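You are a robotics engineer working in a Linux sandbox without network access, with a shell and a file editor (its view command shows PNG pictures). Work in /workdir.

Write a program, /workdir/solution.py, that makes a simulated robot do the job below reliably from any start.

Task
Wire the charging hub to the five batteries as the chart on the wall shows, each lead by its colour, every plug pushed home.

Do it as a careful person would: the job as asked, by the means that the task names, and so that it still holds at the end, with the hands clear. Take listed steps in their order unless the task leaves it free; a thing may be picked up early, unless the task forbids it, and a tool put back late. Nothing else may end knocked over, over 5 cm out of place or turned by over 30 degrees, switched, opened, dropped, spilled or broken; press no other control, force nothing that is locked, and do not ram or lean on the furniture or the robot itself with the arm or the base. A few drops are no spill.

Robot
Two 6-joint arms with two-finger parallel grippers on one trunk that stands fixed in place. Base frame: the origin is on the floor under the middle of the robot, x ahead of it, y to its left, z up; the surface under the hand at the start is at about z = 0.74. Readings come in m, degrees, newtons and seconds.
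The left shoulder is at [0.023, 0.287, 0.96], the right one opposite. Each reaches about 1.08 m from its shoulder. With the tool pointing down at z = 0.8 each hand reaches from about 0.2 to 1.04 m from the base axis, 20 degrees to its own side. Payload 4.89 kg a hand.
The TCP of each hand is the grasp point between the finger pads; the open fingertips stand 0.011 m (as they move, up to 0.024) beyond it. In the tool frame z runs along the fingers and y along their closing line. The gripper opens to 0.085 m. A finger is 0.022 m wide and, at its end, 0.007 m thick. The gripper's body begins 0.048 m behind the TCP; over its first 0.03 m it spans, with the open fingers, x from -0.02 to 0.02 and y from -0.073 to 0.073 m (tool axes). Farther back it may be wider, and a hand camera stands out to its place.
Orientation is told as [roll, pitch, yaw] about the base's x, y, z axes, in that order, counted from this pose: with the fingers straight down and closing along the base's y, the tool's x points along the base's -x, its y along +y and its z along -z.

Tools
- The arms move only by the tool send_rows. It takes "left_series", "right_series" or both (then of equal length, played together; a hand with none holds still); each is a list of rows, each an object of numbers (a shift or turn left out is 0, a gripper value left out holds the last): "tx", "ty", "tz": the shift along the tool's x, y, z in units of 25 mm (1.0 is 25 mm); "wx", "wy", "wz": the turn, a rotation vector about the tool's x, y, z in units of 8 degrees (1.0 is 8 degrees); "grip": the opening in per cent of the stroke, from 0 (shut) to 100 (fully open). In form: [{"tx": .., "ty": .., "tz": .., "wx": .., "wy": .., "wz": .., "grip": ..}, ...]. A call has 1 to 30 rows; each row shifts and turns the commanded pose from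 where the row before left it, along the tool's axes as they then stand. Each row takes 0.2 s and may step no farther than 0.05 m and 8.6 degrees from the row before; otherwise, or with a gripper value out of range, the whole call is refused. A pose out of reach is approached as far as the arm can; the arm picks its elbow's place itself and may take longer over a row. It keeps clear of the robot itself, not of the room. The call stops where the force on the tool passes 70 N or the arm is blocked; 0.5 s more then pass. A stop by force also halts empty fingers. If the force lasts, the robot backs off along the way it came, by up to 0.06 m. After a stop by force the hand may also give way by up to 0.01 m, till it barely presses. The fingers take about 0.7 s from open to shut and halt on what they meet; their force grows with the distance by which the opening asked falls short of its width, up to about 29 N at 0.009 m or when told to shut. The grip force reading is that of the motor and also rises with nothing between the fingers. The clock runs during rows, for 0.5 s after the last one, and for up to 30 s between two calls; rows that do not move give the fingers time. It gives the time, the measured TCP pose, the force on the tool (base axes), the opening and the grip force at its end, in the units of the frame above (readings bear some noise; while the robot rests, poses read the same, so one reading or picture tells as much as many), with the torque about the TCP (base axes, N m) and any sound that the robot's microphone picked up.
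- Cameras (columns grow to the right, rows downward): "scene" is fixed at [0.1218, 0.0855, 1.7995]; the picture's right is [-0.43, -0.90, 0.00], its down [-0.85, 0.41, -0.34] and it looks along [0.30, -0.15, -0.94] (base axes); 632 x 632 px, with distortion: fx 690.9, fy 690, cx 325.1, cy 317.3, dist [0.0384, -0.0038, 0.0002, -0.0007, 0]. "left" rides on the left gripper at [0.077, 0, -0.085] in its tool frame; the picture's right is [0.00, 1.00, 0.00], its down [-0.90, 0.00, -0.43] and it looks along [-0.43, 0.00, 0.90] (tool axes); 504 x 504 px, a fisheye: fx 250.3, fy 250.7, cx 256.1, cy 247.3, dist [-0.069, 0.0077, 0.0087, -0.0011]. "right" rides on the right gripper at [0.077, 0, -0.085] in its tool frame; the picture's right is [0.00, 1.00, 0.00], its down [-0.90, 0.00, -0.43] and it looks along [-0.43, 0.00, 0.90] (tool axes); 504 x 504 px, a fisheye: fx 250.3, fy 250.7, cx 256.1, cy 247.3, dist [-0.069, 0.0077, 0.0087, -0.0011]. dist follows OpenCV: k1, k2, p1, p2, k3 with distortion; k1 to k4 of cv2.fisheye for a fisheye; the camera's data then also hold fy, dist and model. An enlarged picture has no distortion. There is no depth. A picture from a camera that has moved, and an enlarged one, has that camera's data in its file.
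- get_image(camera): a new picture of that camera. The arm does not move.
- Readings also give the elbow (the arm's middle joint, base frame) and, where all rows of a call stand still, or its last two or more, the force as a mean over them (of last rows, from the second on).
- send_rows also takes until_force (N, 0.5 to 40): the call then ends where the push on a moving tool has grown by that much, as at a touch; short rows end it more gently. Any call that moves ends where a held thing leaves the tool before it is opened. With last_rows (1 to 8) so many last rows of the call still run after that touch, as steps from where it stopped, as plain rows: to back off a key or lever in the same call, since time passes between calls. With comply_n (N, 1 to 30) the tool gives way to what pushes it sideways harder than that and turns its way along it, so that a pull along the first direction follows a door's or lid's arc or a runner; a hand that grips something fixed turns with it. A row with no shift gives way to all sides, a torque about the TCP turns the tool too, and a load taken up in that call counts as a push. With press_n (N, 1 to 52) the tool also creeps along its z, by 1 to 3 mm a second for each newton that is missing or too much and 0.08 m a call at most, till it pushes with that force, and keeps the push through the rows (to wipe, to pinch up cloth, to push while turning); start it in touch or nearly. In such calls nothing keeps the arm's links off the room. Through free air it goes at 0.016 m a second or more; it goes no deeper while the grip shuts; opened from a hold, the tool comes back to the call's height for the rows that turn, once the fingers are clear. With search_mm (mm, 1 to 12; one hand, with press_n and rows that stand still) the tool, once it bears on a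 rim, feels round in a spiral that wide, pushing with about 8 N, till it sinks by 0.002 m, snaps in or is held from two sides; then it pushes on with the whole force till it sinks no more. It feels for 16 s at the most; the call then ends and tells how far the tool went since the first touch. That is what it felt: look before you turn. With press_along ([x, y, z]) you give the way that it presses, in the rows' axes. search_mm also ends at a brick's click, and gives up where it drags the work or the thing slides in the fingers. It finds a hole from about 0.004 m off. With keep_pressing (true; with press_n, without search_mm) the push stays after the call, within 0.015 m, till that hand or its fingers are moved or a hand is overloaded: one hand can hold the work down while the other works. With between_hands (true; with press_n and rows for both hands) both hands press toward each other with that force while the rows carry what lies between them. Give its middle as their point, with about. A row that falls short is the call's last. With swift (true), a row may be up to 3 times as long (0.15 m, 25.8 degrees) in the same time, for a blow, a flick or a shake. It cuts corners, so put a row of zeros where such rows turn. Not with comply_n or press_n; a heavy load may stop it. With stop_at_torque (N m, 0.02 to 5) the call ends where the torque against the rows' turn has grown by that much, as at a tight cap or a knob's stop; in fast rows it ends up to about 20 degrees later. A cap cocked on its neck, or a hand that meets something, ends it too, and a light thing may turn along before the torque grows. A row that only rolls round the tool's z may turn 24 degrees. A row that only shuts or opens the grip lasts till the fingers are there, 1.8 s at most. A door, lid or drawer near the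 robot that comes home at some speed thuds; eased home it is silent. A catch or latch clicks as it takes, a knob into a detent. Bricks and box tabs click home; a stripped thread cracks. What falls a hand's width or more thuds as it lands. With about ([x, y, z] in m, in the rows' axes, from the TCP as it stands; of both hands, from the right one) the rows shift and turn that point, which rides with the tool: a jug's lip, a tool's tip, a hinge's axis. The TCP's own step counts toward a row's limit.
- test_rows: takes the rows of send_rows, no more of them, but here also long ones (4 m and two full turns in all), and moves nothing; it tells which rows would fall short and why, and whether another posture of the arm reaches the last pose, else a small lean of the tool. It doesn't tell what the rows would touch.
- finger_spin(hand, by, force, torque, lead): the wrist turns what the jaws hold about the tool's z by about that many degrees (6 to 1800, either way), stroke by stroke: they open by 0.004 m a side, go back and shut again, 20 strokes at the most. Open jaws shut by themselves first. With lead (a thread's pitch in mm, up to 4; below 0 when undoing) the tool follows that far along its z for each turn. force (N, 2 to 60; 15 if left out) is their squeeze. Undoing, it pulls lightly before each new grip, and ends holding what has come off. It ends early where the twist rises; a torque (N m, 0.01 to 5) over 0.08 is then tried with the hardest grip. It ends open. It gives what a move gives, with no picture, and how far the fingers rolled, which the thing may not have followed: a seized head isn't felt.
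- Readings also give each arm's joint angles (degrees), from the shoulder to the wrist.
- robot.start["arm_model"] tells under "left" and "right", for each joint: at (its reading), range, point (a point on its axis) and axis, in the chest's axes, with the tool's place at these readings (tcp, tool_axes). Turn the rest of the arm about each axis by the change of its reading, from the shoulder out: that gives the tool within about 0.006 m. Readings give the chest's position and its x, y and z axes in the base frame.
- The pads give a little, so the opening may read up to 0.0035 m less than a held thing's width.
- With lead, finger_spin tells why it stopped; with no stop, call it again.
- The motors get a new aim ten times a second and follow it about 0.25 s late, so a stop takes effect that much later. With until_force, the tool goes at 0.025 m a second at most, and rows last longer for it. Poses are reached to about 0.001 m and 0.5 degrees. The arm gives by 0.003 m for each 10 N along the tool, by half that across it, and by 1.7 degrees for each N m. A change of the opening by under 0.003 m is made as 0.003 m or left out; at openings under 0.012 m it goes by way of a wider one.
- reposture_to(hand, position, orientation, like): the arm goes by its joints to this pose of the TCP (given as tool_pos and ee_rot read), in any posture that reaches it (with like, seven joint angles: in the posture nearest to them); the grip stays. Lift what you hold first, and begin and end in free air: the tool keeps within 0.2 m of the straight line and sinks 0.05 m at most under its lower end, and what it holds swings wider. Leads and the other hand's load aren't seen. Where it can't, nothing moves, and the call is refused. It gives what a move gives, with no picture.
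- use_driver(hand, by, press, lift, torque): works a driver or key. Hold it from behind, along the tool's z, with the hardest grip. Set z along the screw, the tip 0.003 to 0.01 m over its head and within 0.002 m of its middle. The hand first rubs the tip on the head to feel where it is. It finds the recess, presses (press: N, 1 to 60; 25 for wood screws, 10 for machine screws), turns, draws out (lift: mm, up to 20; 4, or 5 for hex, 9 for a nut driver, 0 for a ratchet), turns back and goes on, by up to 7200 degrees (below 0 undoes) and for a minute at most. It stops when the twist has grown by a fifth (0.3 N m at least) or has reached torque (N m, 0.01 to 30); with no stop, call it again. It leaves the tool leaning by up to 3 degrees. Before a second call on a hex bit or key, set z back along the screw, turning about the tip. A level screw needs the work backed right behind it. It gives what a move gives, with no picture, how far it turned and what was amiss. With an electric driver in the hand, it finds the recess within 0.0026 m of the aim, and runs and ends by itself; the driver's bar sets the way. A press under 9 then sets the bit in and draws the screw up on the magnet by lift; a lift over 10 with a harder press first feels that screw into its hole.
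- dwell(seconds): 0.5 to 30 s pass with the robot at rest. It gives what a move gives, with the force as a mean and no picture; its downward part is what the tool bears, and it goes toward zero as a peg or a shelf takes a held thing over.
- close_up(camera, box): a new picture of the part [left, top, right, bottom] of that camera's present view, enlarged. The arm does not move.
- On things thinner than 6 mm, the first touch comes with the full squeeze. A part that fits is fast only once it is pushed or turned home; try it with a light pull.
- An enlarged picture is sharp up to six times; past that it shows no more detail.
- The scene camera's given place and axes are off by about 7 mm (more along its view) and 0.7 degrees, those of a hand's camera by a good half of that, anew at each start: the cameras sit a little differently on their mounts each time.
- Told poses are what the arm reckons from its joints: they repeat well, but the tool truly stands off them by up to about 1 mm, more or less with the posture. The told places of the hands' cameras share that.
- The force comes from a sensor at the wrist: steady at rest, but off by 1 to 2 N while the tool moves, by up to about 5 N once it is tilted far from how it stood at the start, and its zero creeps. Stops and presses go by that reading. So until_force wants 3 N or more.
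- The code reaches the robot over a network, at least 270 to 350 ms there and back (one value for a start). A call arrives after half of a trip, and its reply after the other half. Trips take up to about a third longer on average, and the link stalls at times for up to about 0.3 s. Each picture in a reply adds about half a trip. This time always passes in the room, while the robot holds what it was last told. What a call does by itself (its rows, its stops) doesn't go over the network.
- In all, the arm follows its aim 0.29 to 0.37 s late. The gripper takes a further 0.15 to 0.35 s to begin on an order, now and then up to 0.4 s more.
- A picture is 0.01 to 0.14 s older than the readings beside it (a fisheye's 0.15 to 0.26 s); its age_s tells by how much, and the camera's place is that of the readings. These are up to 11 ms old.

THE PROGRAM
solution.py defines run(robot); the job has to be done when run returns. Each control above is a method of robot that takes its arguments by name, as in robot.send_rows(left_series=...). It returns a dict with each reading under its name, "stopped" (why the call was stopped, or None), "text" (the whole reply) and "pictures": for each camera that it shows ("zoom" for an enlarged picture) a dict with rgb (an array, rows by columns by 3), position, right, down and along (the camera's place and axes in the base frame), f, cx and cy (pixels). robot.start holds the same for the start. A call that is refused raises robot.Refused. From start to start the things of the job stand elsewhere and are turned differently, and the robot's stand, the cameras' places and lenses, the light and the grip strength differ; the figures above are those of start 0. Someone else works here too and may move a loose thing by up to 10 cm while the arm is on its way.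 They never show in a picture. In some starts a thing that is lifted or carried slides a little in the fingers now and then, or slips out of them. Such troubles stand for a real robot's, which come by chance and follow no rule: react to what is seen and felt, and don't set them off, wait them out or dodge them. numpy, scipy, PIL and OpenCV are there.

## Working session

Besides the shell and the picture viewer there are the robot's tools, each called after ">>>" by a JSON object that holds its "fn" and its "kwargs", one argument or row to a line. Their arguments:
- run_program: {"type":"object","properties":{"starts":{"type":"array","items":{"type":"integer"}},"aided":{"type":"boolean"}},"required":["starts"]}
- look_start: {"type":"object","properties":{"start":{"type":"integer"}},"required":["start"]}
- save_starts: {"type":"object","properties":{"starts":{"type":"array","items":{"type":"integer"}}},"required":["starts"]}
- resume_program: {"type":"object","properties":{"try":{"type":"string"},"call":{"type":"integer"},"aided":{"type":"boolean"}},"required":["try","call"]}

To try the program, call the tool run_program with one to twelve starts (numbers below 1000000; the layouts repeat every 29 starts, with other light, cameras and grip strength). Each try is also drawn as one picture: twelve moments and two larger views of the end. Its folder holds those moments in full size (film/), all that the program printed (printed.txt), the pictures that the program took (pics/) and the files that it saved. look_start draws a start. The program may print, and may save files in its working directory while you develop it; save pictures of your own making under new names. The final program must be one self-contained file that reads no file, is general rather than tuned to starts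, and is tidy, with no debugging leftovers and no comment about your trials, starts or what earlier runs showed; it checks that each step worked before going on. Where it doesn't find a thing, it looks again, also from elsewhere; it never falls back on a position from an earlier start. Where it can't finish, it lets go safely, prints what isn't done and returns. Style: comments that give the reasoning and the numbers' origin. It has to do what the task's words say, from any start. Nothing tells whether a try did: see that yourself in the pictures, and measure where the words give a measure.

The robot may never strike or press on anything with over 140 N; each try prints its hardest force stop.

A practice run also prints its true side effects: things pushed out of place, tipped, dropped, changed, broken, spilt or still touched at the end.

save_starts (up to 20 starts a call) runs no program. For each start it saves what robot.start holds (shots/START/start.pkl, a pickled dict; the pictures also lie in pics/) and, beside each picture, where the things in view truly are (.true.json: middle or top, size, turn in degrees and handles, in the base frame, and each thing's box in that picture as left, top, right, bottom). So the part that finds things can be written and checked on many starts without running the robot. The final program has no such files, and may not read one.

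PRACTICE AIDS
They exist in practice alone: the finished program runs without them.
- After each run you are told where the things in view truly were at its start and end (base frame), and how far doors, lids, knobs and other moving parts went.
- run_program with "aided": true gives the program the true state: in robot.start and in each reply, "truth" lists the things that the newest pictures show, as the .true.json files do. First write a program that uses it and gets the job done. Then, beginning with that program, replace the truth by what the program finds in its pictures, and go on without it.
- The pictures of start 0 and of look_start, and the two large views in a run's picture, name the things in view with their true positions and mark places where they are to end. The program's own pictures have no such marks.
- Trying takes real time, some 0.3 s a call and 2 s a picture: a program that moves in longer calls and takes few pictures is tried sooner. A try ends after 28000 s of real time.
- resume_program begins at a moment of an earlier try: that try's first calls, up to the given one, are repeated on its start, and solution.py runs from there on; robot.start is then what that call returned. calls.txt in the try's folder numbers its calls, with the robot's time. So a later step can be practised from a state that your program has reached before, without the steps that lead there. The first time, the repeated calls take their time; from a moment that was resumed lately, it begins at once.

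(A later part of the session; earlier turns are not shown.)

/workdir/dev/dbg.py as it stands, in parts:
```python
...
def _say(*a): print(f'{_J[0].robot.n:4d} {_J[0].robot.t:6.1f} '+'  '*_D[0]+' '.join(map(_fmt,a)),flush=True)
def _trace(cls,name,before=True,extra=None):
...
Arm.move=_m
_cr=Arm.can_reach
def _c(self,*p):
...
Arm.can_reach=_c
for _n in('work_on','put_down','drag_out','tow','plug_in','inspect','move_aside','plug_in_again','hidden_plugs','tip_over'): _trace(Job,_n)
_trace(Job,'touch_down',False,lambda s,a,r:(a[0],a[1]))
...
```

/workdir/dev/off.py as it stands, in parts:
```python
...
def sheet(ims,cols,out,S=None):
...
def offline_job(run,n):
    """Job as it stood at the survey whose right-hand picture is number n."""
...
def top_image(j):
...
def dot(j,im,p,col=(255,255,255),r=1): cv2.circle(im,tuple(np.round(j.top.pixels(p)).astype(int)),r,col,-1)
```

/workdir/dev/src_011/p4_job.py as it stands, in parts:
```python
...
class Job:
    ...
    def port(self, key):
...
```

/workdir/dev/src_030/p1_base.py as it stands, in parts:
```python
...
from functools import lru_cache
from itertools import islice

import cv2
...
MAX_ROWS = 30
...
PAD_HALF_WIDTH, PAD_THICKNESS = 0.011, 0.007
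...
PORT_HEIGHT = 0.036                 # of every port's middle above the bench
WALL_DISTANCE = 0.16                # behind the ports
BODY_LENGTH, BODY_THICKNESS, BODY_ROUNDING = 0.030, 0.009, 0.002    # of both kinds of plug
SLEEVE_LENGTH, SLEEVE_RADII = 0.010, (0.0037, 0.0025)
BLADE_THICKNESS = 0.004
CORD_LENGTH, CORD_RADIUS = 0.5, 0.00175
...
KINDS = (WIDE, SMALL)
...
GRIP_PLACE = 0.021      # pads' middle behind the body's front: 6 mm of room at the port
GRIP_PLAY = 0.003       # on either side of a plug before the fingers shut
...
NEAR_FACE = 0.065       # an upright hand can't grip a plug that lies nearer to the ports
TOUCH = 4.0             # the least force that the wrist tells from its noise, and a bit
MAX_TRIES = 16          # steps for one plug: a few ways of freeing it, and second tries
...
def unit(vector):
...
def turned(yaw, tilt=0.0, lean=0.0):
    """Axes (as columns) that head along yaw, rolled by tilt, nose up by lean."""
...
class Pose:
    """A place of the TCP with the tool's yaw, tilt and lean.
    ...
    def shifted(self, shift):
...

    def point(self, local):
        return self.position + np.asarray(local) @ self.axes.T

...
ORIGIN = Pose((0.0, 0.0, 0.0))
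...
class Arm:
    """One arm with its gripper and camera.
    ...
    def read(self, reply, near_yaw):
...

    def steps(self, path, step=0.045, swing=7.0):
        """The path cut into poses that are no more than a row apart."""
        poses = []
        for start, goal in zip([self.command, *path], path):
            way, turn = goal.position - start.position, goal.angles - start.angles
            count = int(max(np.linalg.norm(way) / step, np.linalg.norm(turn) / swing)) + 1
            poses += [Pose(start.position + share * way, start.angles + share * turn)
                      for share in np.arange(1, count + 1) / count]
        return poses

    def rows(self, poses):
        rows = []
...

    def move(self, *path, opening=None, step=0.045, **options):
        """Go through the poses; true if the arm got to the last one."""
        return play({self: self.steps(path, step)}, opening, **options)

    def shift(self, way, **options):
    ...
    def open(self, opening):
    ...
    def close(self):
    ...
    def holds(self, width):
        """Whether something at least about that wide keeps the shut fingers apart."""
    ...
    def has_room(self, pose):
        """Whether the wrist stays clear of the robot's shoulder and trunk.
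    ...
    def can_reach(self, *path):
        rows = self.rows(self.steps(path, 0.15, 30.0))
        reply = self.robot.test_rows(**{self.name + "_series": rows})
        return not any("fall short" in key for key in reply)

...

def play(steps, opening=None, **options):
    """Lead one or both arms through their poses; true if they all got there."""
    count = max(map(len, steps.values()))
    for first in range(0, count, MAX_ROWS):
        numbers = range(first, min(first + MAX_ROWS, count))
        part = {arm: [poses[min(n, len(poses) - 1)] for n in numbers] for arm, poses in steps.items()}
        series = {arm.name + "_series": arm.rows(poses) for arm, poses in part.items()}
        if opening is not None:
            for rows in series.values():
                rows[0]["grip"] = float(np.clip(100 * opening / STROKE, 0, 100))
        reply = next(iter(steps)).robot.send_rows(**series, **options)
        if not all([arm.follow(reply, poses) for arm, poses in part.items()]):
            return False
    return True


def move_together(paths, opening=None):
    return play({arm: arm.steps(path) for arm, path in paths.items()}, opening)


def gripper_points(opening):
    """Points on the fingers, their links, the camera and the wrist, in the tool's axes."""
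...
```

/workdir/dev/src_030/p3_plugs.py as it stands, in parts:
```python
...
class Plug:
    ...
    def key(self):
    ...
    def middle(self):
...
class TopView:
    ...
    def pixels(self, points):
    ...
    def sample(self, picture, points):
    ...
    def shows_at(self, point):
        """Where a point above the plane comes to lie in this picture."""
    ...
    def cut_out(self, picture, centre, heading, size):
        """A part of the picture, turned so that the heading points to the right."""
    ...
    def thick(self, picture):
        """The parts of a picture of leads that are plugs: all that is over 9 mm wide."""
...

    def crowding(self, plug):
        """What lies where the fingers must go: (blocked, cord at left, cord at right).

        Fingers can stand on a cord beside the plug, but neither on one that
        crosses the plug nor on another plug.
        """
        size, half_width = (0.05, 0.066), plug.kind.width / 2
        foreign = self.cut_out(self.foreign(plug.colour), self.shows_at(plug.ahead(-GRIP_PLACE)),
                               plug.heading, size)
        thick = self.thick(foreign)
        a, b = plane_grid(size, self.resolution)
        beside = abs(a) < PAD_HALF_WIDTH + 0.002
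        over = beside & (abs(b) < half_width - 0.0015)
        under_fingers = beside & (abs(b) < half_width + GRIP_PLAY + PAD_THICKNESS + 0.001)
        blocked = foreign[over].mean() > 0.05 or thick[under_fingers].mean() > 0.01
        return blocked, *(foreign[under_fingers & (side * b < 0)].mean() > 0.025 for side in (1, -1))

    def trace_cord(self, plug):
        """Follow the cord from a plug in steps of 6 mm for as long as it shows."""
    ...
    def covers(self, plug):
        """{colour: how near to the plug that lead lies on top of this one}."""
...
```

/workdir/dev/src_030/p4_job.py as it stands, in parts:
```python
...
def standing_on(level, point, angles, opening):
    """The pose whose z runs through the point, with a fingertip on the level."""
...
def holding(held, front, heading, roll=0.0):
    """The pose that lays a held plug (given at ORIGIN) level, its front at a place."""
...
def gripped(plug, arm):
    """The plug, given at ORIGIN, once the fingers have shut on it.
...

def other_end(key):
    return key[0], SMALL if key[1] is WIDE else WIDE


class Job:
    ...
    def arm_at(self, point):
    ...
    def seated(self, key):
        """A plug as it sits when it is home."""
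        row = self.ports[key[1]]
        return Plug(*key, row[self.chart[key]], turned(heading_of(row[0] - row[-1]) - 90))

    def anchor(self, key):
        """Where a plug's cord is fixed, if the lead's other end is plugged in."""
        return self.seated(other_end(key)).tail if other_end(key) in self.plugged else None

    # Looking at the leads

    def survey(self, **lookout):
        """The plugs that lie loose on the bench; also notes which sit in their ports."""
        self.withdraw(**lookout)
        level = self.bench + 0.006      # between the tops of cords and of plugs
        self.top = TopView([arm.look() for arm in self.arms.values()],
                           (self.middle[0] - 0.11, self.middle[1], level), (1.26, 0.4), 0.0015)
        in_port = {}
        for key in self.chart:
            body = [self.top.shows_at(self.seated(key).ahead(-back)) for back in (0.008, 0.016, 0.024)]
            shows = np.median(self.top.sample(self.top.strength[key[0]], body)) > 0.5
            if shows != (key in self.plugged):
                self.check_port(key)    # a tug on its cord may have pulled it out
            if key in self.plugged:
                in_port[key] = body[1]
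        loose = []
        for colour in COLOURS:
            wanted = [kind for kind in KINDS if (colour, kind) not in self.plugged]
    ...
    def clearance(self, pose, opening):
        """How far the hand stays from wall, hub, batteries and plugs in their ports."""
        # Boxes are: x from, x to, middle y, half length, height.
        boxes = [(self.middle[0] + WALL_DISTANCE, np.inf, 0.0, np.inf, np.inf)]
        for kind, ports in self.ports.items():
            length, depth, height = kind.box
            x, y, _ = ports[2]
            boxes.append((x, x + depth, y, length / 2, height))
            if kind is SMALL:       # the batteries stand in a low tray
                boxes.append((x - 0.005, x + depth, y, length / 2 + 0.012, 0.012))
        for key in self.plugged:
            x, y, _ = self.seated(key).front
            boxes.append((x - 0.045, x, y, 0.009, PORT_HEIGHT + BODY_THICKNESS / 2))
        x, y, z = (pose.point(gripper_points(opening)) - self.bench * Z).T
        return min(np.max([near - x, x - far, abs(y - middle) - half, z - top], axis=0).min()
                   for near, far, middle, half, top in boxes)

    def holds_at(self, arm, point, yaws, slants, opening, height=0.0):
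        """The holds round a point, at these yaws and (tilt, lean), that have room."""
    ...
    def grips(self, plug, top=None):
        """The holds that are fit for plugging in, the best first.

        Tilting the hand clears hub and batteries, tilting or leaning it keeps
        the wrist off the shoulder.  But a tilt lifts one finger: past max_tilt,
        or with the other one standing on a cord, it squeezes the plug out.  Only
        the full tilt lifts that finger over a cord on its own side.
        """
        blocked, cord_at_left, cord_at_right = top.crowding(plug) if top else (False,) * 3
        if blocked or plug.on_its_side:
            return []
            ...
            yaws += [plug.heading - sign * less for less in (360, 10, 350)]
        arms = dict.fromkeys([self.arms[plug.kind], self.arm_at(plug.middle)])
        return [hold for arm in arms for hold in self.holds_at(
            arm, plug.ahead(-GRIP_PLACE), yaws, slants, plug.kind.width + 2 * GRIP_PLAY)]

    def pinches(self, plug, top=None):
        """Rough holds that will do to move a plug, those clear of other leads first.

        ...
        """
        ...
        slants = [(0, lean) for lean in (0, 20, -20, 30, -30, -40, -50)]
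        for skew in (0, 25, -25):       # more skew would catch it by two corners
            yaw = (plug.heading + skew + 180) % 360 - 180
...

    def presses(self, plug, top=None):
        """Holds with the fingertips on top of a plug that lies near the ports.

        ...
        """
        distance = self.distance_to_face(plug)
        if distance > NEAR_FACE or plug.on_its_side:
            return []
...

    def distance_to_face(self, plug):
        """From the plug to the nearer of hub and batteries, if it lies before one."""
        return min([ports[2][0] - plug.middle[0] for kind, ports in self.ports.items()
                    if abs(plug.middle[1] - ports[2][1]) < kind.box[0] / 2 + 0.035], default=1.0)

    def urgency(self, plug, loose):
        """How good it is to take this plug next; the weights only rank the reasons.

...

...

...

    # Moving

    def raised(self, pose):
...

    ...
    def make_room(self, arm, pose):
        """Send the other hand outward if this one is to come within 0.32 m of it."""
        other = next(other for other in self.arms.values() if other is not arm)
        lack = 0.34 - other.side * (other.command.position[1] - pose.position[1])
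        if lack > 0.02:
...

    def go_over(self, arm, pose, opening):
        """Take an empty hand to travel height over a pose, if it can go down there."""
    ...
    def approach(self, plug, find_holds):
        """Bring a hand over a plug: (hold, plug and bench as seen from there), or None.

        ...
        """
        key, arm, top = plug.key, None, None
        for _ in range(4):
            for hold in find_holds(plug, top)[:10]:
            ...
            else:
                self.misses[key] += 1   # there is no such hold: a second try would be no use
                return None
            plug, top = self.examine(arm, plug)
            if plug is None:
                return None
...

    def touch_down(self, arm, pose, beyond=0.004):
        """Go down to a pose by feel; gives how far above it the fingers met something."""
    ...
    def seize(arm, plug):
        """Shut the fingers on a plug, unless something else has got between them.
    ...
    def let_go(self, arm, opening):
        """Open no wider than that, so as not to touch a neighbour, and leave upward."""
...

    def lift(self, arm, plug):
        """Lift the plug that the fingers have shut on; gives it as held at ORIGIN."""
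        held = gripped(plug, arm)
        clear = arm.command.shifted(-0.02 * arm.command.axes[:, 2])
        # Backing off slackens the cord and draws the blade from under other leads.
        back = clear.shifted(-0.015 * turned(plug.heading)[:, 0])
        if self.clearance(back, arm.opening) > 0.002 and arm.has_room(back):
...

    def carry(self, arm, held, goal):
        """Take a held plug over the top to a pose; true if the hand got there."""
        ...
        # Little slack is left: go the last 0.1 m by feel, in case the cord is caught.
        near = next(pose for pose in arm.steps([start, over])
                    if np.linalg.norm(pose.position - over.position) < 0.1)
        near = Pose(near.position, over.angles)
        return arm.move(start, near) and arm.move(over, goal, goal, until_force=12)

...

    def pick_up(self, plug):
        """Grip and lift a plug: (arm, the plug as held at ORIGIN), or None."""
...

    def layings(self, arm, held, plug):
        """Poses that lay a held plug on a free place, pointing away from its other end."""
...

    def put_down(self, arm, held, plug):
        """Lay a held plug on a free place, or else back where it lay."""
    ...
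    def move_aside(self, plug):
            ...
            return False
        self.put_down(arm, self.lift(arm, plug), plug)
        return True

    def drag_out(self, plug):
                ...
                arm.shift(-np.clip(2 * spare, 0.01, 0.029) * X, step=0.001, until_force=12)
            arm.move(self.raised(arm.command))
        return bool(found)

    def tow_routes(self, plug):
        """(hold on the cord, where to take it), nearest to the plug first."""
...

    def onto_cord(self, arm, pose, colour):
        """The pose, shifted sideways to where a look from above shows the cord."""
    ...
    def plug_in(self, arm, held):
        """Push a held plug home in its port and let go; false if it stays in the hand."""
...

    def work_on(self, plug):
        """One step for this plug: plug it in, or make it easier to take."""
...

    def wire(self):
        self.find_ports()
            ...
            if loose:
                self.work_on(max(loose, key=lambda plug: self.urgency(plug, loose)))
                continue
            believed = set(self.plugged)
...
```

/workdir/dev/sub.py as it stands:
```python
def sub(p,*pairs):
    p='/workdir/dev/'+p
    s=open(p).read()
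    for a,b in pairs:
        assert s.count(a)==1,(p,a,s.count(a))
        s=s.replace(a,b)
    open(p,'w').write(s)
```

View /workdir/v/a.png

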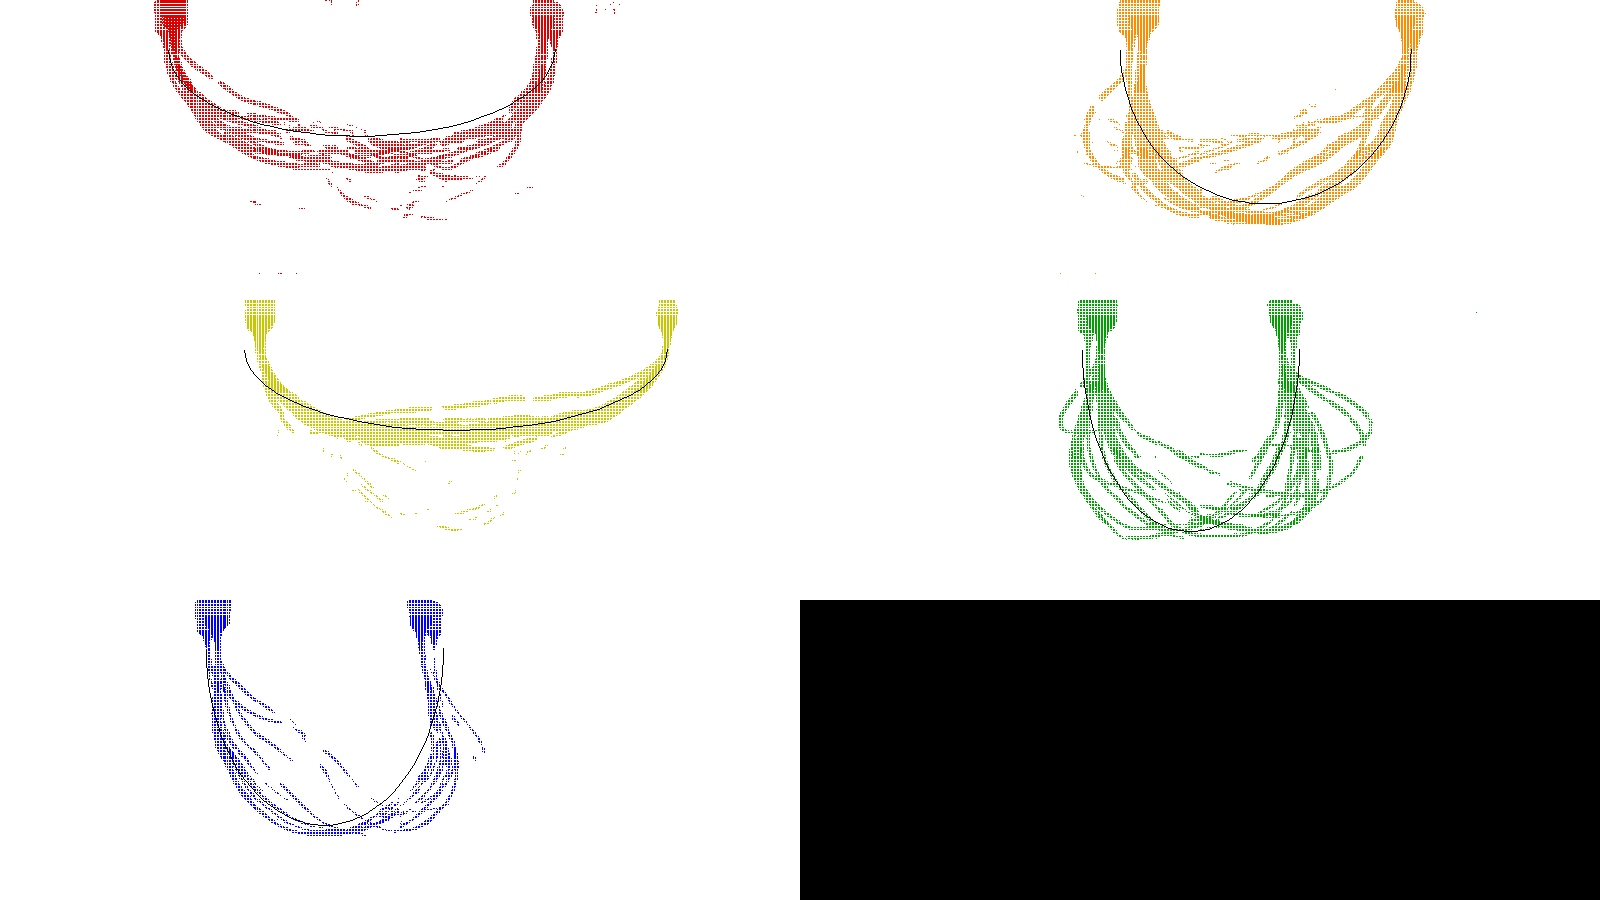

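```bash
cd /workdir; cat > dev/e1.py <<'E'
exec(open('/workdir/dev/sub.py').read())
sub('src/p1_base.py',
("from itertools import islice\n","from itertools import combinations, islice, permutations\n"),
('''    def steps(self, path, step=0.045, swing=7.0):
        """The path cut into poses that are no more than a row apart."""
        poses = []
        for start, goal in zip([self.command, *path], path):
            way, turn = goal.position - start.position, goal.angles - start.angles
            count = int(max(np.linalg.norm(way) / step, np.linalg.norm(turn) / swing)) + 1
            poses += [Pose(start.position + share * way, start.angles + share * turn)
                      for share in np.arange(1, count + 1) / count]
        return poses

''',''),
('''    def move(self, *path, opening=None, step=0.045, **options):
        """Go through the poses; true if the arm got to the last one."""
        return play({self: self.steps(path, step)}, opening, **options)
''','''    def move(self, *path, **options):
        """Go through the poses; true if the arm got to the last one."""
        return move_together({self: path}, **options)
'''),
("        rows = self.rows(self.steps(path, 0.15, 30.0))\n","        rows = self.rows(in_steps({self: path}, 0.15, 30.0)[self])\n"),
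('''def play(steps, opening=None, **options):
    """Lead one or both arms through their poses; true if they all got there."""
    count = max(map(len, steps.values()))
    for first in range(0, count, MAX_ROWS):
        numbers = range(first, min(first + MAX_ROWS, count))
        part = {arm: [poses[min(n, len(poses) - 1)] for n in numbers] for arm, poses in steps.items()}
''','''def in_steps(paths, step, swing):
    """Each arm's path cut into poses that are a row apart, leg by leg in the same time."""
    steps = {arm: [] for arm in paths}
    for legs in zip(*(zip([arm.command, *path], path) for arm, path in paths.items())):
        count = 1 + int(max(max(np.linalg.norm(goal.position - start.position) / step,
                                np.linalg.norm(goal.angles - start.angles) / swing)
                            for start, goal in legs))
        for arm, (start, goal) in zip(paths, legs):
            steps[arm] += [start.toward(goal, (n + 1) / count) for n in range(count)]
    return steps


def move_together(paths, opening=None, step=0.045, **options):
    """Lead one or both arms through their poses; true if they all got there."""
    steps = in_steps(paths, step, 7.0)
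    for first in range(0, max(map(len, steps.values())), MAX_ROWS):
        part = {arm: poses[first:first + MAX_ROWS] for arm, poses in steps.items()}
'''),
('''def move_together(paths, opening=None):
    return play({arm: arm.steps(path) for arm, path in paths.items()}, opening)


''',''),
('''    def point(self, local):
''','''    def toward(self, other, share):
        return Pose(self.position + share * (other.position - self.position),
                    self.angles + share * (other.angles - self.angles))

    def point(self, local):
'''),
("TOUCH = 4.0 ","HANDS_APART = 0.34      # along y, so that wrists and cameras can't meet at any yaw\nTOUCH = 4.0 "),
)
s=open('/workdir/dev/src/p4_job.py').read()
def between(a,b):
    i=s.index(a); k=s.index(b,i); return s[i:k]
sub('src/p4_job.py',
(between("    def anchor(self, key):","    # Looking at the leads"),'''    def anchor(self, key):
        """Where a plug's cord is fixed, if its other end is plugged in or in the other hand."""
        other = other_end(key)
        if other in self.plugged:
            return self.seated(other).tail
        both_hold = all(arm.holds(BODY_THICKNESS) for arm in self.arms.values())
        return self.arms[other[1]].pose.position if both_hold else None

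    def course(self, colour):
        """Points along a lead as it will lie once it is wired.

        From the two plugs its springy cord runs in about half an ellipse, whose
        arc is 2 (a^1.5 + b^1.5)^(2/3); 15 mm go into the drop to the bench.
        """
        ends = [self.seated((colour, kind)) for kind in KINDS]
        half = (ends[0].tail - ends[1].tail) / 2
        depth = (((CORD_LENGTH - 0.015) / 2) ** 1.5 - np.linalg.norm(half) ** 1.5) ** (2 / 3)
        phase = np.linspace(0, np.pi, 60)[:, None]
        arc = ends[1].tail + half * (1 + np.cos(phase)) - depth * np.sin(phase) * X
        return np.vstack([arc, *(end.middle for end in ends)])

'''),
('''            x, y, _ = self.seated(key).front
            boxes.append((x - 0.045, x, y, 0.009, PORT_HEIGHT + BODY_THICKNESS / 2))
''','''            x, y, _ = self.seated(key).front
            boxes += [(x - BODY_LENGTH - 0.001, x, y, key[1].width / 2, PORT_HEIGHT + 0.0045),
                      (x - BODY_LENGTH - SLEEVE_LENGTH, x, y, 0.003, PORT_HEIGHT + 0.003)]
'''),
('''        arms = dict.fromkeys([self.arms[plug.kind], self.arm_at(plug.middle)])
        return [hold for arm in arms for hold in self.holds_at(
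            arm, plug.ahead(-GRIP_PLACE), yaws, slants, plug.kind.width + 2 * GRIP_PLAY)]
''','''        return list(self.holds_at(self.arms[plug.kind], plug.ahead(-GRIP_PLACE), yaws, slants,
                                  plug.kind.width + 2 * GRIP_PLAY))
'''),
(between("        for skew in (0, 25, -25):","    def presses("),'''        # More skew would catch it by two corners; 16 mm along, the pads still have 10 mm of it.
        for skew, along in ((0, 0), (0, -0.009), (0, 0.009), (25, 0), (-25, 0), (0, -0.016), (0, 0.016)):
            yaw, point = (plug.heading + skew + 180) % 360 - 180, plug.middle + along * plug.axes[:, 0]
            opening = plug.kind.width + 2 * GRIP_PLAY + 0.0005 * abs(skew)
            clutter = top.cut_out(obstacles, top.shows_at(point), yaw,
                                  (2 * PAD_HALF_WIDTH, opening + 2 * PAD_THICKNESS)).mean()
            if clutter < 0.15 and abs(yaw) < 160:       # one cord covers about 0.1
                holds += [(round(25 * clutter), hold) for hold in self.holds_at(
                    self.arm_at(point), point, [yaw], slants, opening, 0.002)]
        return [hold for _, hold in sorted(holds, key=lambda item: item[0])]

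'''),
(between("    def urgency(self","    # Moving"),'''    def harm(self, first, then):
        """How much harder it makes the work to wire one lead before another.

        Each is given as its loose plugs.  The weights only rank the reasons.
        """
        other, course = then[0].colour, self.course(first[0].colour)
        # Leads near the ports go first, or their cords would have to come up round
        # the plugs above them.  A lead that makes no headway gives way.
        harm = (5 * max(0.0, middle_of(then)[0] - middle_of(first)[0])
                + 0.2 * max(self.tries[plug.key] for plug in first))
        for plug in then:       # it may get buried, which is worst near the ports
            near = self.distance_to_face(plug.middle) < NEAR_FACE + 0.015
            harm += (8 if near else 4) * covering(course, plug.ahead(-GRIP_PLACE))
        for plug in first:      # the other lead may lie on top, or where the fingers must go
            blocked, *cords = self.top.crowding(plug, self.top.strength[other] > 0.4)
            harm += (np.interp(self.top.covers(plug).get(other, 1.0), (0.05, 0.15), (2, 0))
                     + 3 * blocked + 0.7 * any(cords))
        return harm

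    def next_lead(self, loose):
        """The loose plugs of the lead that begins the least harmful order of leads."""
        leads = {plug.colour: [end for end in loose if end.colour == plug.colour] for plug in loose}
        harms = {(a, b): self.harm(leads[a], leads[b]) for a, b in permutations(leads, 2)}
        best = min(permutations(leads), key=lambda order: sum(map(harms.get, combinations(order, 2))))
        return leads[best[0]]

    def drawbacks(self, plug, places):
        """How bad each of these places on the bench would be for the plug."""
        foreign, pixel = self.top.foreign(plug.colour), self.top.resolution
        clutter = cv2.GaussianBlur(foreign, (0, 0), 0.014 / pixel)
        to_plugs = pixel * cv2.distanceTransform(
            (self.top.thick(foreign) == 0).astype(np.uint8), cv2.DIST_L2, 5)
        clutter += 8 * (0.04 - to_plugs).clip(0)        # leave room for the fingers
        arm = self.arms[plug.kind]
        upright, tilted = (np.array([arm.has_room(Pose(place + ahead * X)) for place in places])
                           for ahead in (-0.015, 0.02))
        to_face = np.array([self.distance_to_face(place) for place in places])
        to_edge = places[:, 0] - self.middle[0] + BENCH_DEPTH
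        return (4 * self.top.sample(clutter, places) + 0.1 * ~upright + 2 * ~(upright | tilted)
                + 30 * (NEAR_FACE + 0.02 - to_face).clip(0) + 30 * (0.05 - to_edge).clip(0))

    def free_places(self, plug):
        """Places on the bench where the plug would be easy to grip, the best first.

        A cord that is fixed at its other end twists as it loops, and so rolls
        the plug over; drawn nearly straight, it turns the plug back.
        """
        x, y = np.meshgrid(self.middle[0] - np.arange(0.085, 0.21, 0.015),
                           self.middle[1] + np.arange(-0.42, 0.42, 0.015))
        level = np.full(x.size, self.bench + BODY_THICKNESS / 2)
        places = np.column_stack([x.ravel(), y.ravel(), level])
        costs = self.drawbacks(plug, places) + np.linalg.norm(places - plug.middle, axis=1)
        anchor = self.anchor(plug.key)
        if anchor is not None:
            span = np.linalg.norm(places - anchor, axis=1) / CORD_LENGTH
            costs += (3.0 if abs(plug.roll) > 12 else 0.7) * (0.86 - span).clip(0)
            costs[span > 0.92] = np.inf
        return places[np.argsort(costs)][:np.isfinite(costs).sum()]

'''),
('''        distance = self.distance_to_face(plug)
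''','''        distance = self.distance_to_face(plug.middle)
'''),
(between("    def distance_to_face(","    def urgency("),'''    def distance_to_face(self, point):
        """From a point to the nearer of hub and batteries, if it lies before one."""
        return min([ports[2][0] - point[0] for kind, ports in self.ports.items()
                    if abs(point[1] - ports[2][1]) < kind.box[0] / 2 + 0.035], default=1.0)

''') if False else ('''    def distance_to_face(self, plug):
        """From the plug to the nearer of hub and batteries, if it lies before one."""
        return min([ports[2][0] - plug.middle[0] for kind, ports in self.ports.items()
                    if abs(plug.middle[1] - ports[2][1]) < kind.box[0] / 2 + 0.035], default=1.0)
''','''    def distance_to_face(self, point):
        """From a point to the nearer of hub and batteries, if it lies before one."""
        return min([ports[2][0] - point[0] for kind, ports in self.ports.items()
                    if abs(point[1] - ports[2][1]) < kind.box[0] / 2 + 0.035], default=1.0)
'''),
('''        """Send the other hand outward if this one is to come within 0.32 m of it."""
''','''        """Send the other hand outward if this one is to come too near it."""
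'''),
("        lack = 0.34 - other.side","        lack = HANDS_APART - other.side"),
(between("    def lift(self, arm, plug):","    def carry("),'''    def way_up(self, arm, plug):
        """The path that lifts a gripped plug to travel height.

        Backing off slackens the cord and draws the blade from under other leads.
        """
        clear, way = arm.command.shifted(-0.02 * arm.command.axes[:, 2]), turned(plug.heading)[:, 0]
        for back in (0.05, 0.015):
            low, far = (clear.shifted(-distance * way) for distance in (0.015, back))
            if all(self.clearance(pose, arm.opening) > 0.002 and arm.has_room(pose) for pose in (low, far)):
                return low, self.raised(far)
        return clear, self.raised(clear)

'''),
('''        near = next(pose for pose in arm.steps([start, over])
                    if np.linalg.norm(pose.position - over.position) < 0.1)
        near = Pose(near.position, over.angles)
''','''        way = start.position - over.position
        near = over.shifted(min(0.1, np.linalg.norm(way)) * unit(way))
'''),
(between("    def pick_up(self, plug):","    def layings("),'''    def take(self, plug):
        """Grip a plug where it lies, fit for plugging in; gives it as it was seen, or None."""
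        found = self.approach(plug, self.grips)
        if not found:
            return None
        (arm, pose, opening), plug, top = found
        height, upright = self.touch_down(arm, pose), not pose.angles[1:].any()
        if height < 0.002 and not (upright and any(top.crowding(plug))):
            self.seize(arm, plug)
        if height < 0.0055 and upright and not arm.shut:
            # Upright fingers can pass over a cord and take the plug by its upper half.
            arm.move(pose.shifted(max(height, 2 * CORD_RADIUS + 0.0005) * Z), opening=opening)
            self.seize(arm, plug)
        if arm.holds(plug.kind.width):
            return plug
        self.let_go(arm, opening)
        return None

    def pick_up(self, plugs):
        """Lift one or both ends of a lead: (arm, plug as held at ORIGIN, as it lay) for each.

        With an end in each hand, neither gets dragged or twisted over while the
        other is plugged in.  The hands carry them in step, to keep the cord slack.
        """
        taken = {}
        for plug in plugs:
            seen = self.take(plug)
            self.misses[plug.key] = 0 if seen else self.misses[plug.key] + 1
            if not seen:
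                for arm in taken:
                    self.let_go(arm, arm.opening + 2 * GRIP_PLAY)
                return []
            taken[self.arms[seen.kind]] = seen
        grips = [(arm, gripped(plug, arm), plug) for arm, plug in taken.items()]
        paths = {arm: self.way_up(arm, plug) for arm, plug in taken.items()}
        if len(grips) == 2:
            place = self.seated(plugs[0].key).tail
            for arm, held, _ in grips:
                paths[arm] += self.raised(holding(held, place, 0.0)),
                place = place - arm.side * HANDS_APART * Y
        if not move_together(paths):
            # Go on with one plug at most, so that the hands can't pull against each other.
            grips.sort(key=lambda grip: not grip[0].holds(BODY_THICKNESS))
            for arm, held, _ in grips[1:]:
                self.let_go(arm, held.kind.width + 2 * GRIP_PLAY)
            del grips[1:]
        return grips

'''),
('''        self.put_down(arm, self.lift(arm, plug), plug)
''','''        held = gripped(plug, arm)
        arm.move(*self.way_up(arm, plug))
        self.put_down(arm, held, plug)
'''),
(between("    def tow_routes(self, plug):","    def onto_cord("),'''    def tows(self, plug):
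        """Short pulls on a plug's cord that bring it to a better place, the best first.

        Each is a hold on the cord and where to take it.  The fingers cross no
        other lead, for the cord would hook it and might pull it from its port.
        """
        foreign, anchor = self.top.foreign(plug.colour), self.anchor(plug.key)
        tows, places = [], [plug.middle]
        for cord in self.top.trace_cord(plug)[1:60:2]:
            if not cord.shows or self.top.cut_out(foreign, cord.point, cord.heading, (0.028, 0.032)).any():
                continue
            arm = self.arm_at(cord.point)
            yaw = (cord.heading + 100) % 180 - 100      # a cord can be gripped either way round
            hold = next(self.holds_at(arm, cord.point, [yaw], [(0, 0), (6, 0), (-6, 0)], 0.014), None)
            for turn, length in product((0, 30, -30, 60, -60), (0.03, 0.06, 0.1)) if hold else []:
                way = -length * turned(cord.heading + turn)[:, 0]
                end = standing_on(self.bench + 0.004, cord.point + way, (yaw + turn, 0, 0), hold.opening)
                # The cord draws straight, and then the plug trails behind the fingers.
                rest = cord.point + way - plug.middle
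                pull = np.linalg.norm(rest) - cord.length - BODY_LENGTH / 2 - SLEEVE_LENGTH
                taut = anchor is not None and (
                    np.linalg.norm(cord.point + way - anchor) > 0.85 * (CORD_LENGTH - cord.length))
                crosses = self.top.cut_out(foreign, cord.point + way / 2, cord.heading + turn,
                                           (length, 0.012)).any()
                if (pull > 0.015 and not taut and not crosses and arm.has_room(end)
                        and self.clearance(end, hold.opening) > 0.005):
                    tows.append((hold, end, cord.length))
                    places.append(plug.middle + pull * unit(rest))
        now, *after = self.drawbacks(plug, np.array(places))
        # Far from the fingers the plug follows less surely.
        ranked = sorted(zip(after, tows), key=lambda item: item[0] + 2 * item[1][2])
        return [tow[:2] for _, tow in ranked]

    def tow(self, plug):
        """Pull a plug some way by its cord."""
        for (arm, pose, opening), end in self.tows(plug)[:8]:
            self.make_room(arm, end)
            path = pose.shifted(0.005 * Z), end
            if arm.can_reach(self.raised(pose), *path) and self.go_over(arm, pose, opening):
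                if self.touch_down(arm, self.onto_cord(arm, pose, plug.colour)) < 0.002:
                    arm.close()
                    if arm.opening < 2 * CORD_RADIUS + 0.001 and arm.move(path[0]):
                        arm.move(end, until_force=6)        # in case the cord is caught
                self.let_go(arm, opening)
                return True
        return False

'''),
(between("    def work_on(self, plug):","    def wire("),'''    def free(self, plug):
        """Make a plug easier to take; false if there is no way."""
        self.moves[plug.key] += 1
        ways = self.move_aside, self.drag_out, self.tow
        return any(way(plug) for way in (ways if self.moves[plug.key] % 4 else ways[::-1]))

    def work_on(self, plugs):
        """One step for a lead, given as its loose plugs: free one, or plug them in."""
        self.tries.update(plug.key for plug in plugs)
        for plug in plugs:
            if self.misses[plug.key] >= 2 and self.free(plug):
                self.misses[plug.key] = 0
                return
        # The end that is less sure to be gripped comes first.  If it can't be freed,
        # plugging in the other may draw it out.
        plugs = [plug for plug in plugs if self.misses[plug.key] < 2] or plugs
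        plugs.sort(key=lambda plug: (bool(self.grips(plug, self.top)), not any(self.top.crowding(plug))))
        if sum(self.arms[plug.kind].side * plug.middle[1] for plug in plugs) < HANDS_APART + 0.1:
            del plugs[1:]
        failed = []
        for arm, held, plug in self.pick_up(plugs):
            if not self.plug_in(arm, held):
                self.back_off(arm)
                failed.append((arm, held, plug))
        for grip in failed:
            self.put_down(*grip)

'''.replace("self.back_off(arm)","arm.move(self.raised(arm.command))")),
("                self.work_on(max(loose, key=lambda plug: self.urgency(plug, loose)))\n","                self.work_on(self.next_lead(loose))\n"),
('''def other_end(key):
''','''def middle_of(plugs):
    return np.mean([plug.middle for plug in plugs], axis=0)


def covering(course, point):
    """From 0 to 1, how surely a lead on that course is in the way of fingers at the point."""
    return np.interp(np.linalg.norm((course - point)[:, :2], axis=1).min(), (0.02, 0.05), (1, 0))


def other_end(key):
'''),
)
sub('src/p1_base.py',("from itertools import combinations, islice, permutations\n","from itertools import combinations, islice, permutations, product\n"),
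("WALL_DISTANCE = 0.16                # behind the ports\n","WALL_DISTANCE = 0.16                # behind the ports\nBENCH_DEPTH = 0.26                  # before them\n"))
sub('src/p3_plugs.py',
('''    def crowding(self, plug):
''','''    def crowding(self, plug, leads=None):
'''),
('''        crosses the plug nor on another plug.
        """
        size, half_width = (0.05, 0.066), plug.kind.width / 2
        foreign = self.cut_out(self.foreign(plug.colour), self.shows_at(plug.ahead(-GRIP_PLACE)),
                               plug.heading, size)
''','''        crosses the plug nor on another plug.  All other leads count, unless a
        picture of some is given.
        """
        size, half_width = (0.05, 0.066), plug.kind.width / 2
        leads = self.foreign(plug.colour) if leads is None else leads.astype(np.float32)
        foreign = self.cut_out(leads, self.shows_at(plug.ahead(-GRIP_PLACE)), plug.heading, size)
'''))
E
python dev/e1.py && cat > dev/order.py <<'E'
exec(open('/workdir/dev/off.py').read())
import os,re
seen=set()
for run in sorted(glob.glob('/workdir/runs/0*'),reverse=True):
    run=os.path.basename(run); st=int(run.split('start')[1])
    if st in seen or not os.path.exists(f'/workdir/runs/{run}/log.txt'): continue
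    ns=[int(re.search(r'survey v(\d+)',l).group(1)) for l in open(f'/workdir/runs/{run}/log.txt') if 'survey v' in l]
    try: j,loose=offline_job(run,ns[0])
    except Exception as e: continue
    if len(loose)<10: continue
    seen.add(st); t=time.time()
    leads={p.colour:[e for e in loose if e.colour==p.colour] for p in loose}
    H={(a,b):j.harm(leads[a],leads[b]) for a,b in permutations(leads,2)}
    best=min(permutations(leads),key=lambda o:sum(map(H.get,combinations(o,2))))
    out=[]
    for a,b in combinations(best,2):
        for p in leads[b]:
            c=covering(j.course(a),p.ahead(-GRIP_PLACE))
            if c>0.25: out.append(f'{a[0]}>{b[0]}{p.kind.name[0].upper()}({(p.middle[0]-j.middle[0])*1000:.0f}):{c:.1f}')
    print(run,''.join(c[0] for c in best),round(sum(map(H.get,combinations(best,2))),1),' '.join(out),'| nogrip',[p.colour[0]+p.kind.name[0].upper() for p in loose if not j.grips(p,j.top)],round(time.time()-t,1))
E
python dev/order.py
```

```text
030_start28 gryob 3.1 r>yW(-39):0.4 | nogrip ['gS'] 0.9
030_start26 rygob 0.0  | nogrip ['rW'] 0.7
030_start25 rbygo 0.7  | nogrip [] 0.7
030_start24 ogyrb 13.0 o>rS(-42):1.0 y>rS(-42):0.3 | nogrip ['rS', 'yW'] 0.7
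030_start22 ybogr 4.9 y>oS(-129):1.0 | nogrip ['yW'] 0.7
030_start21 yrogb 2.0  | nogrip ['rS', 'gS'] 0.6
030_start19 goyrb 11.3 g>oS(-105):0.8 o>rS(-131):1.0 y>rS(-131):0.8 | nogrip ['gS'] 0.6
030_start18 gybro 4.9  | nogrip ['rS'] 0.7
030_start17 gyrob 2.2 y>rS(-48):0.3 | nogrip ['oW'] 0.7
030_start16 ygrob 0.1  | nogrip ['yS'] 0.7
030_start14 rygbo 3.5 r>yW(-22):0.3 | nogrip ['yW'] 0.9
030_start12 gbyro 2.6  | nogrip ['yS'] 0.8
023_start9 ygorb 0.7  | nogrip ['rS', 'yW'] 0.7
023_start7 rgyob 7.8 r>oS(-126):0.5 y>oS(-126):1.0 | nogrip ['rW', 'yS'] 0.7
023_start5 gryob 3.5  | nogrip ['rW', 'yS'] 0.7
023_start10 yrogb 2.8  | nogrip ['gS'] 0.6
023_start1 gybro 5.6 y>rS(-96):1.0 | nogrip ['yW'] 0.7
013_start8 oyrgb 3.3  | nogrip ['yW', 'yS'] 0.6
013_start3 rgyob 7.3 r>yS(-51):0.5 | nogrip ['rS', 'bS'] 0.6
013_start27 yrgob 1.1  | nogrip ['rS', 'yS', 'bS'] 0.7
013_start23 ryogb 0.0  | nogrip ['rW', 'bS'] 0.7
012_start6 rygob 0.2  | nogrip [] 0.9
012_start0 ygrob 0.8  | nogrip [] 0.8
```

```bash
cd /workdir; cat > dev/e2.py <<'E'
exec(open('/workdir/dev/sub.py').read())
sub('src/p4_job.py',
('''        return (4 * self.top.sample(clutter, places) + 0.1 * ~upright + 2 * ~(upright | tilted)
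''','''        to_come = {colour for colour, _ in self.chart.keys() - self.plugged} - {plug.colour}
        covers = sum(covering(self.course(colour), places) for colour in to_come)
        return (4 * self.top.sample(clutter, places) + 0.3 * covers
                + 0.1 * ~upright + 2 * ~(upright | tilted)
'''),
('''def covering(course, point):
    """From 0 to 1, how surely a lead on that course is in the way of fingers at the point."""
    return np.interp(np.linalg.norm((course - point)[:, :2], axis=1).min(), (0.02, 0.05), (1, 0))
''','''def covering(course, places):
    """From 0 to 1, how surely a lead on that course is in the fingers' way at each place."""
    gaps = np.linalg.norm(course[:, :2] - places[..., None, :2], axis=-1).min(-1)
    return np.interp(gaps, (0.02, 0.05), (1, 0))
'''),
('''            else:
                self.misses[key] += 1   # there is no such hold: a second try would be no use
                return None
''','''            else:
                return None
'''),
("        key, arm, top = plug.key, None, None\n","        arm, top = None, None\n"),
('''        found = self.approach(plug, self.grips)
        if not found:
            return None
''','''        found = self.approach(plug, self.grips)
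        self.misses[plug.key] += 1 if found else 2      # without a hold a second try is no use
        if not found:
            return None
'''),
('''        if arm.holds(plug.kind.width):
            return plug
''','''        if arm.holds(plug.kind.width):
            self.misses[plug.key] = 0
            return plug
'''),
("            self.misses[plug.key] = 0 if seen else self.misses[plug.key] + 1\n",""),
('''        return any(way(plug) for way in (ways if self.moves[plug.key] % 4 else ways[::-1]))

    def work_on(self, plugs):
        """One step for a lead, given as its loose plugs: free one, or plug them in."""
        self.tries.update(plug.key for plug in plugs)
        for plug in plugs:
            if self.misses[plug.key] >= 2 and self.free(plug):
                self.misses[plug.key] = 0
                return
''','''        if not any(way(plug) for way in (ways if self.moves[plug.key] % 4 else ways[::-1])):
            return False
        self.misses[plug.key] = 0
        return True

    def work_on(self, loose):
        """One step: wire the next lead, or free a plug of it or one that it would bury."""
        plugs = self.next_lead(loose)
        course = self.course(plugs[0].colour)
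        for plug in loose:
            buried = plug not in plugs and covering(course, plug.ahead(-GRIP_PLACE)) > 0.6
            if buried and self.moves[plug.key] < 3 and self.free(plug):
                return
        self.tries.update(plug.key for plug in plugs)
        if any(self.misses[plug.key] >= 2 and self.free(plug) for plug in plugs):
            return
'''),
("                self.work_on(self.next_lead(loose))\n","                self.work_on(loose)\n"),
("        now, *after = self.drawbacks(plug, np.array(places))\n","        after = self.drawbacks(plug, np.array(places)) if tows else []\n"),
("        tows, places = [], [plug.middle]\n","        tows, places = [], []\n"),
)
sub('dbg.py',("for _n in('work_on','put_down',","_trace(Job,'next_lead',False)\nfor _n in('pick_up','put_down',"),
("_cr=Arm.can_reach","""_mt=move_together
def move_together(paths,**k):
    r=_mt(paths,**k)
    if len(paths)==2 and all(a.shut for a in paths): _say('joint',r,*[x for a in paths for x in (a.pose,a.force,a.opening)])
    return r
_cr=Arm.can_reach"""))
E
python dev/e2.py; grep -n "move_together(" dev/src/*.py; cat > dev/t1.py <<'E'
exec(open('/workdir/dev/off.py').read())
ims=[]
for run,n in (('030_start12',53),('030_start12',59),('030_start12',75),('030_start19',66),('030_start19',71),('030_start24',72),('030_start24',78),('030_start21',48),('030_start21',84),('030_start26',62)):
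    j,loose=offline_job(run,n); im=top_image(j)
    for p in loose:
        if j.grips(p,j.top): continue
        t=time.time(); T=j.tows(p); t=time.time()-t
        print(run,n,p.colour,p.kind.name,'pinches',len(j.pinches(p)),'presses',len(j.presses(p)),'tows',len(T),round(t,1))
        for h,e in T[:1]:
            cv2.arrowedLine(im,tuple(np.int32(j.top.pixels(h.pose.position))),tuple(np.int32(j.top.pixels(e.position))),(255,255,255),1)
        dot(j,im,j.free_places(p)[0],(255,0,255),2); dot(j,im,p.middle,(0,255,255),1)
    ims.append(im[:,130:-130])
sheet(ims,2,'/workdir/v/a.png',800)
E
python dev/t1.py
```

```text
dev/src/p1_base.py:271:        return move_together({self: path}, **options)
dev/src/p1_base.py:336:def move_together(paths, opening=None, step=0.045, **options):
dev/src/p4_job.py:75:                move_together({arm: [arm.command.at_height(1.0), Pose((x, arm.side * y, 1.05))]
dev/src/p4_job.py:102:            move_together({arm: [poses[kind][number]] for kind, arm in arms.items()}, STROKE)
dev/src/p4_job.py:231:        move_together({arm: [looking_at(self.ports[kind][2], 0.2, 0, 28)]
dev/src/p4_job.py:412:            move_together(paths)
dev/src/p4_job.py:549:        if not move_together(paths):
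030_start12 53 yellow small pinches 0 presses 3 tows 3 0.2
030_start12 75 yellow small pinches 0 presses 0 tows 6 0.1
030_start19 66 green small pinches 5 presses 1 tows 3 0.2
030_start19 71 green small pinches 4 presses 0 tows 52 0.5
030_start21 48 green small pinches 16 presses 0 tows 15 0.1
030_start21 84 orange small pinches 0 presses 0 tows 24 0.2
030_start21 84 green small pinches 7 presses 0 tows 79 0.4
030_start26 62 red small pinches 0 presses 0 tows 59 0.5
```

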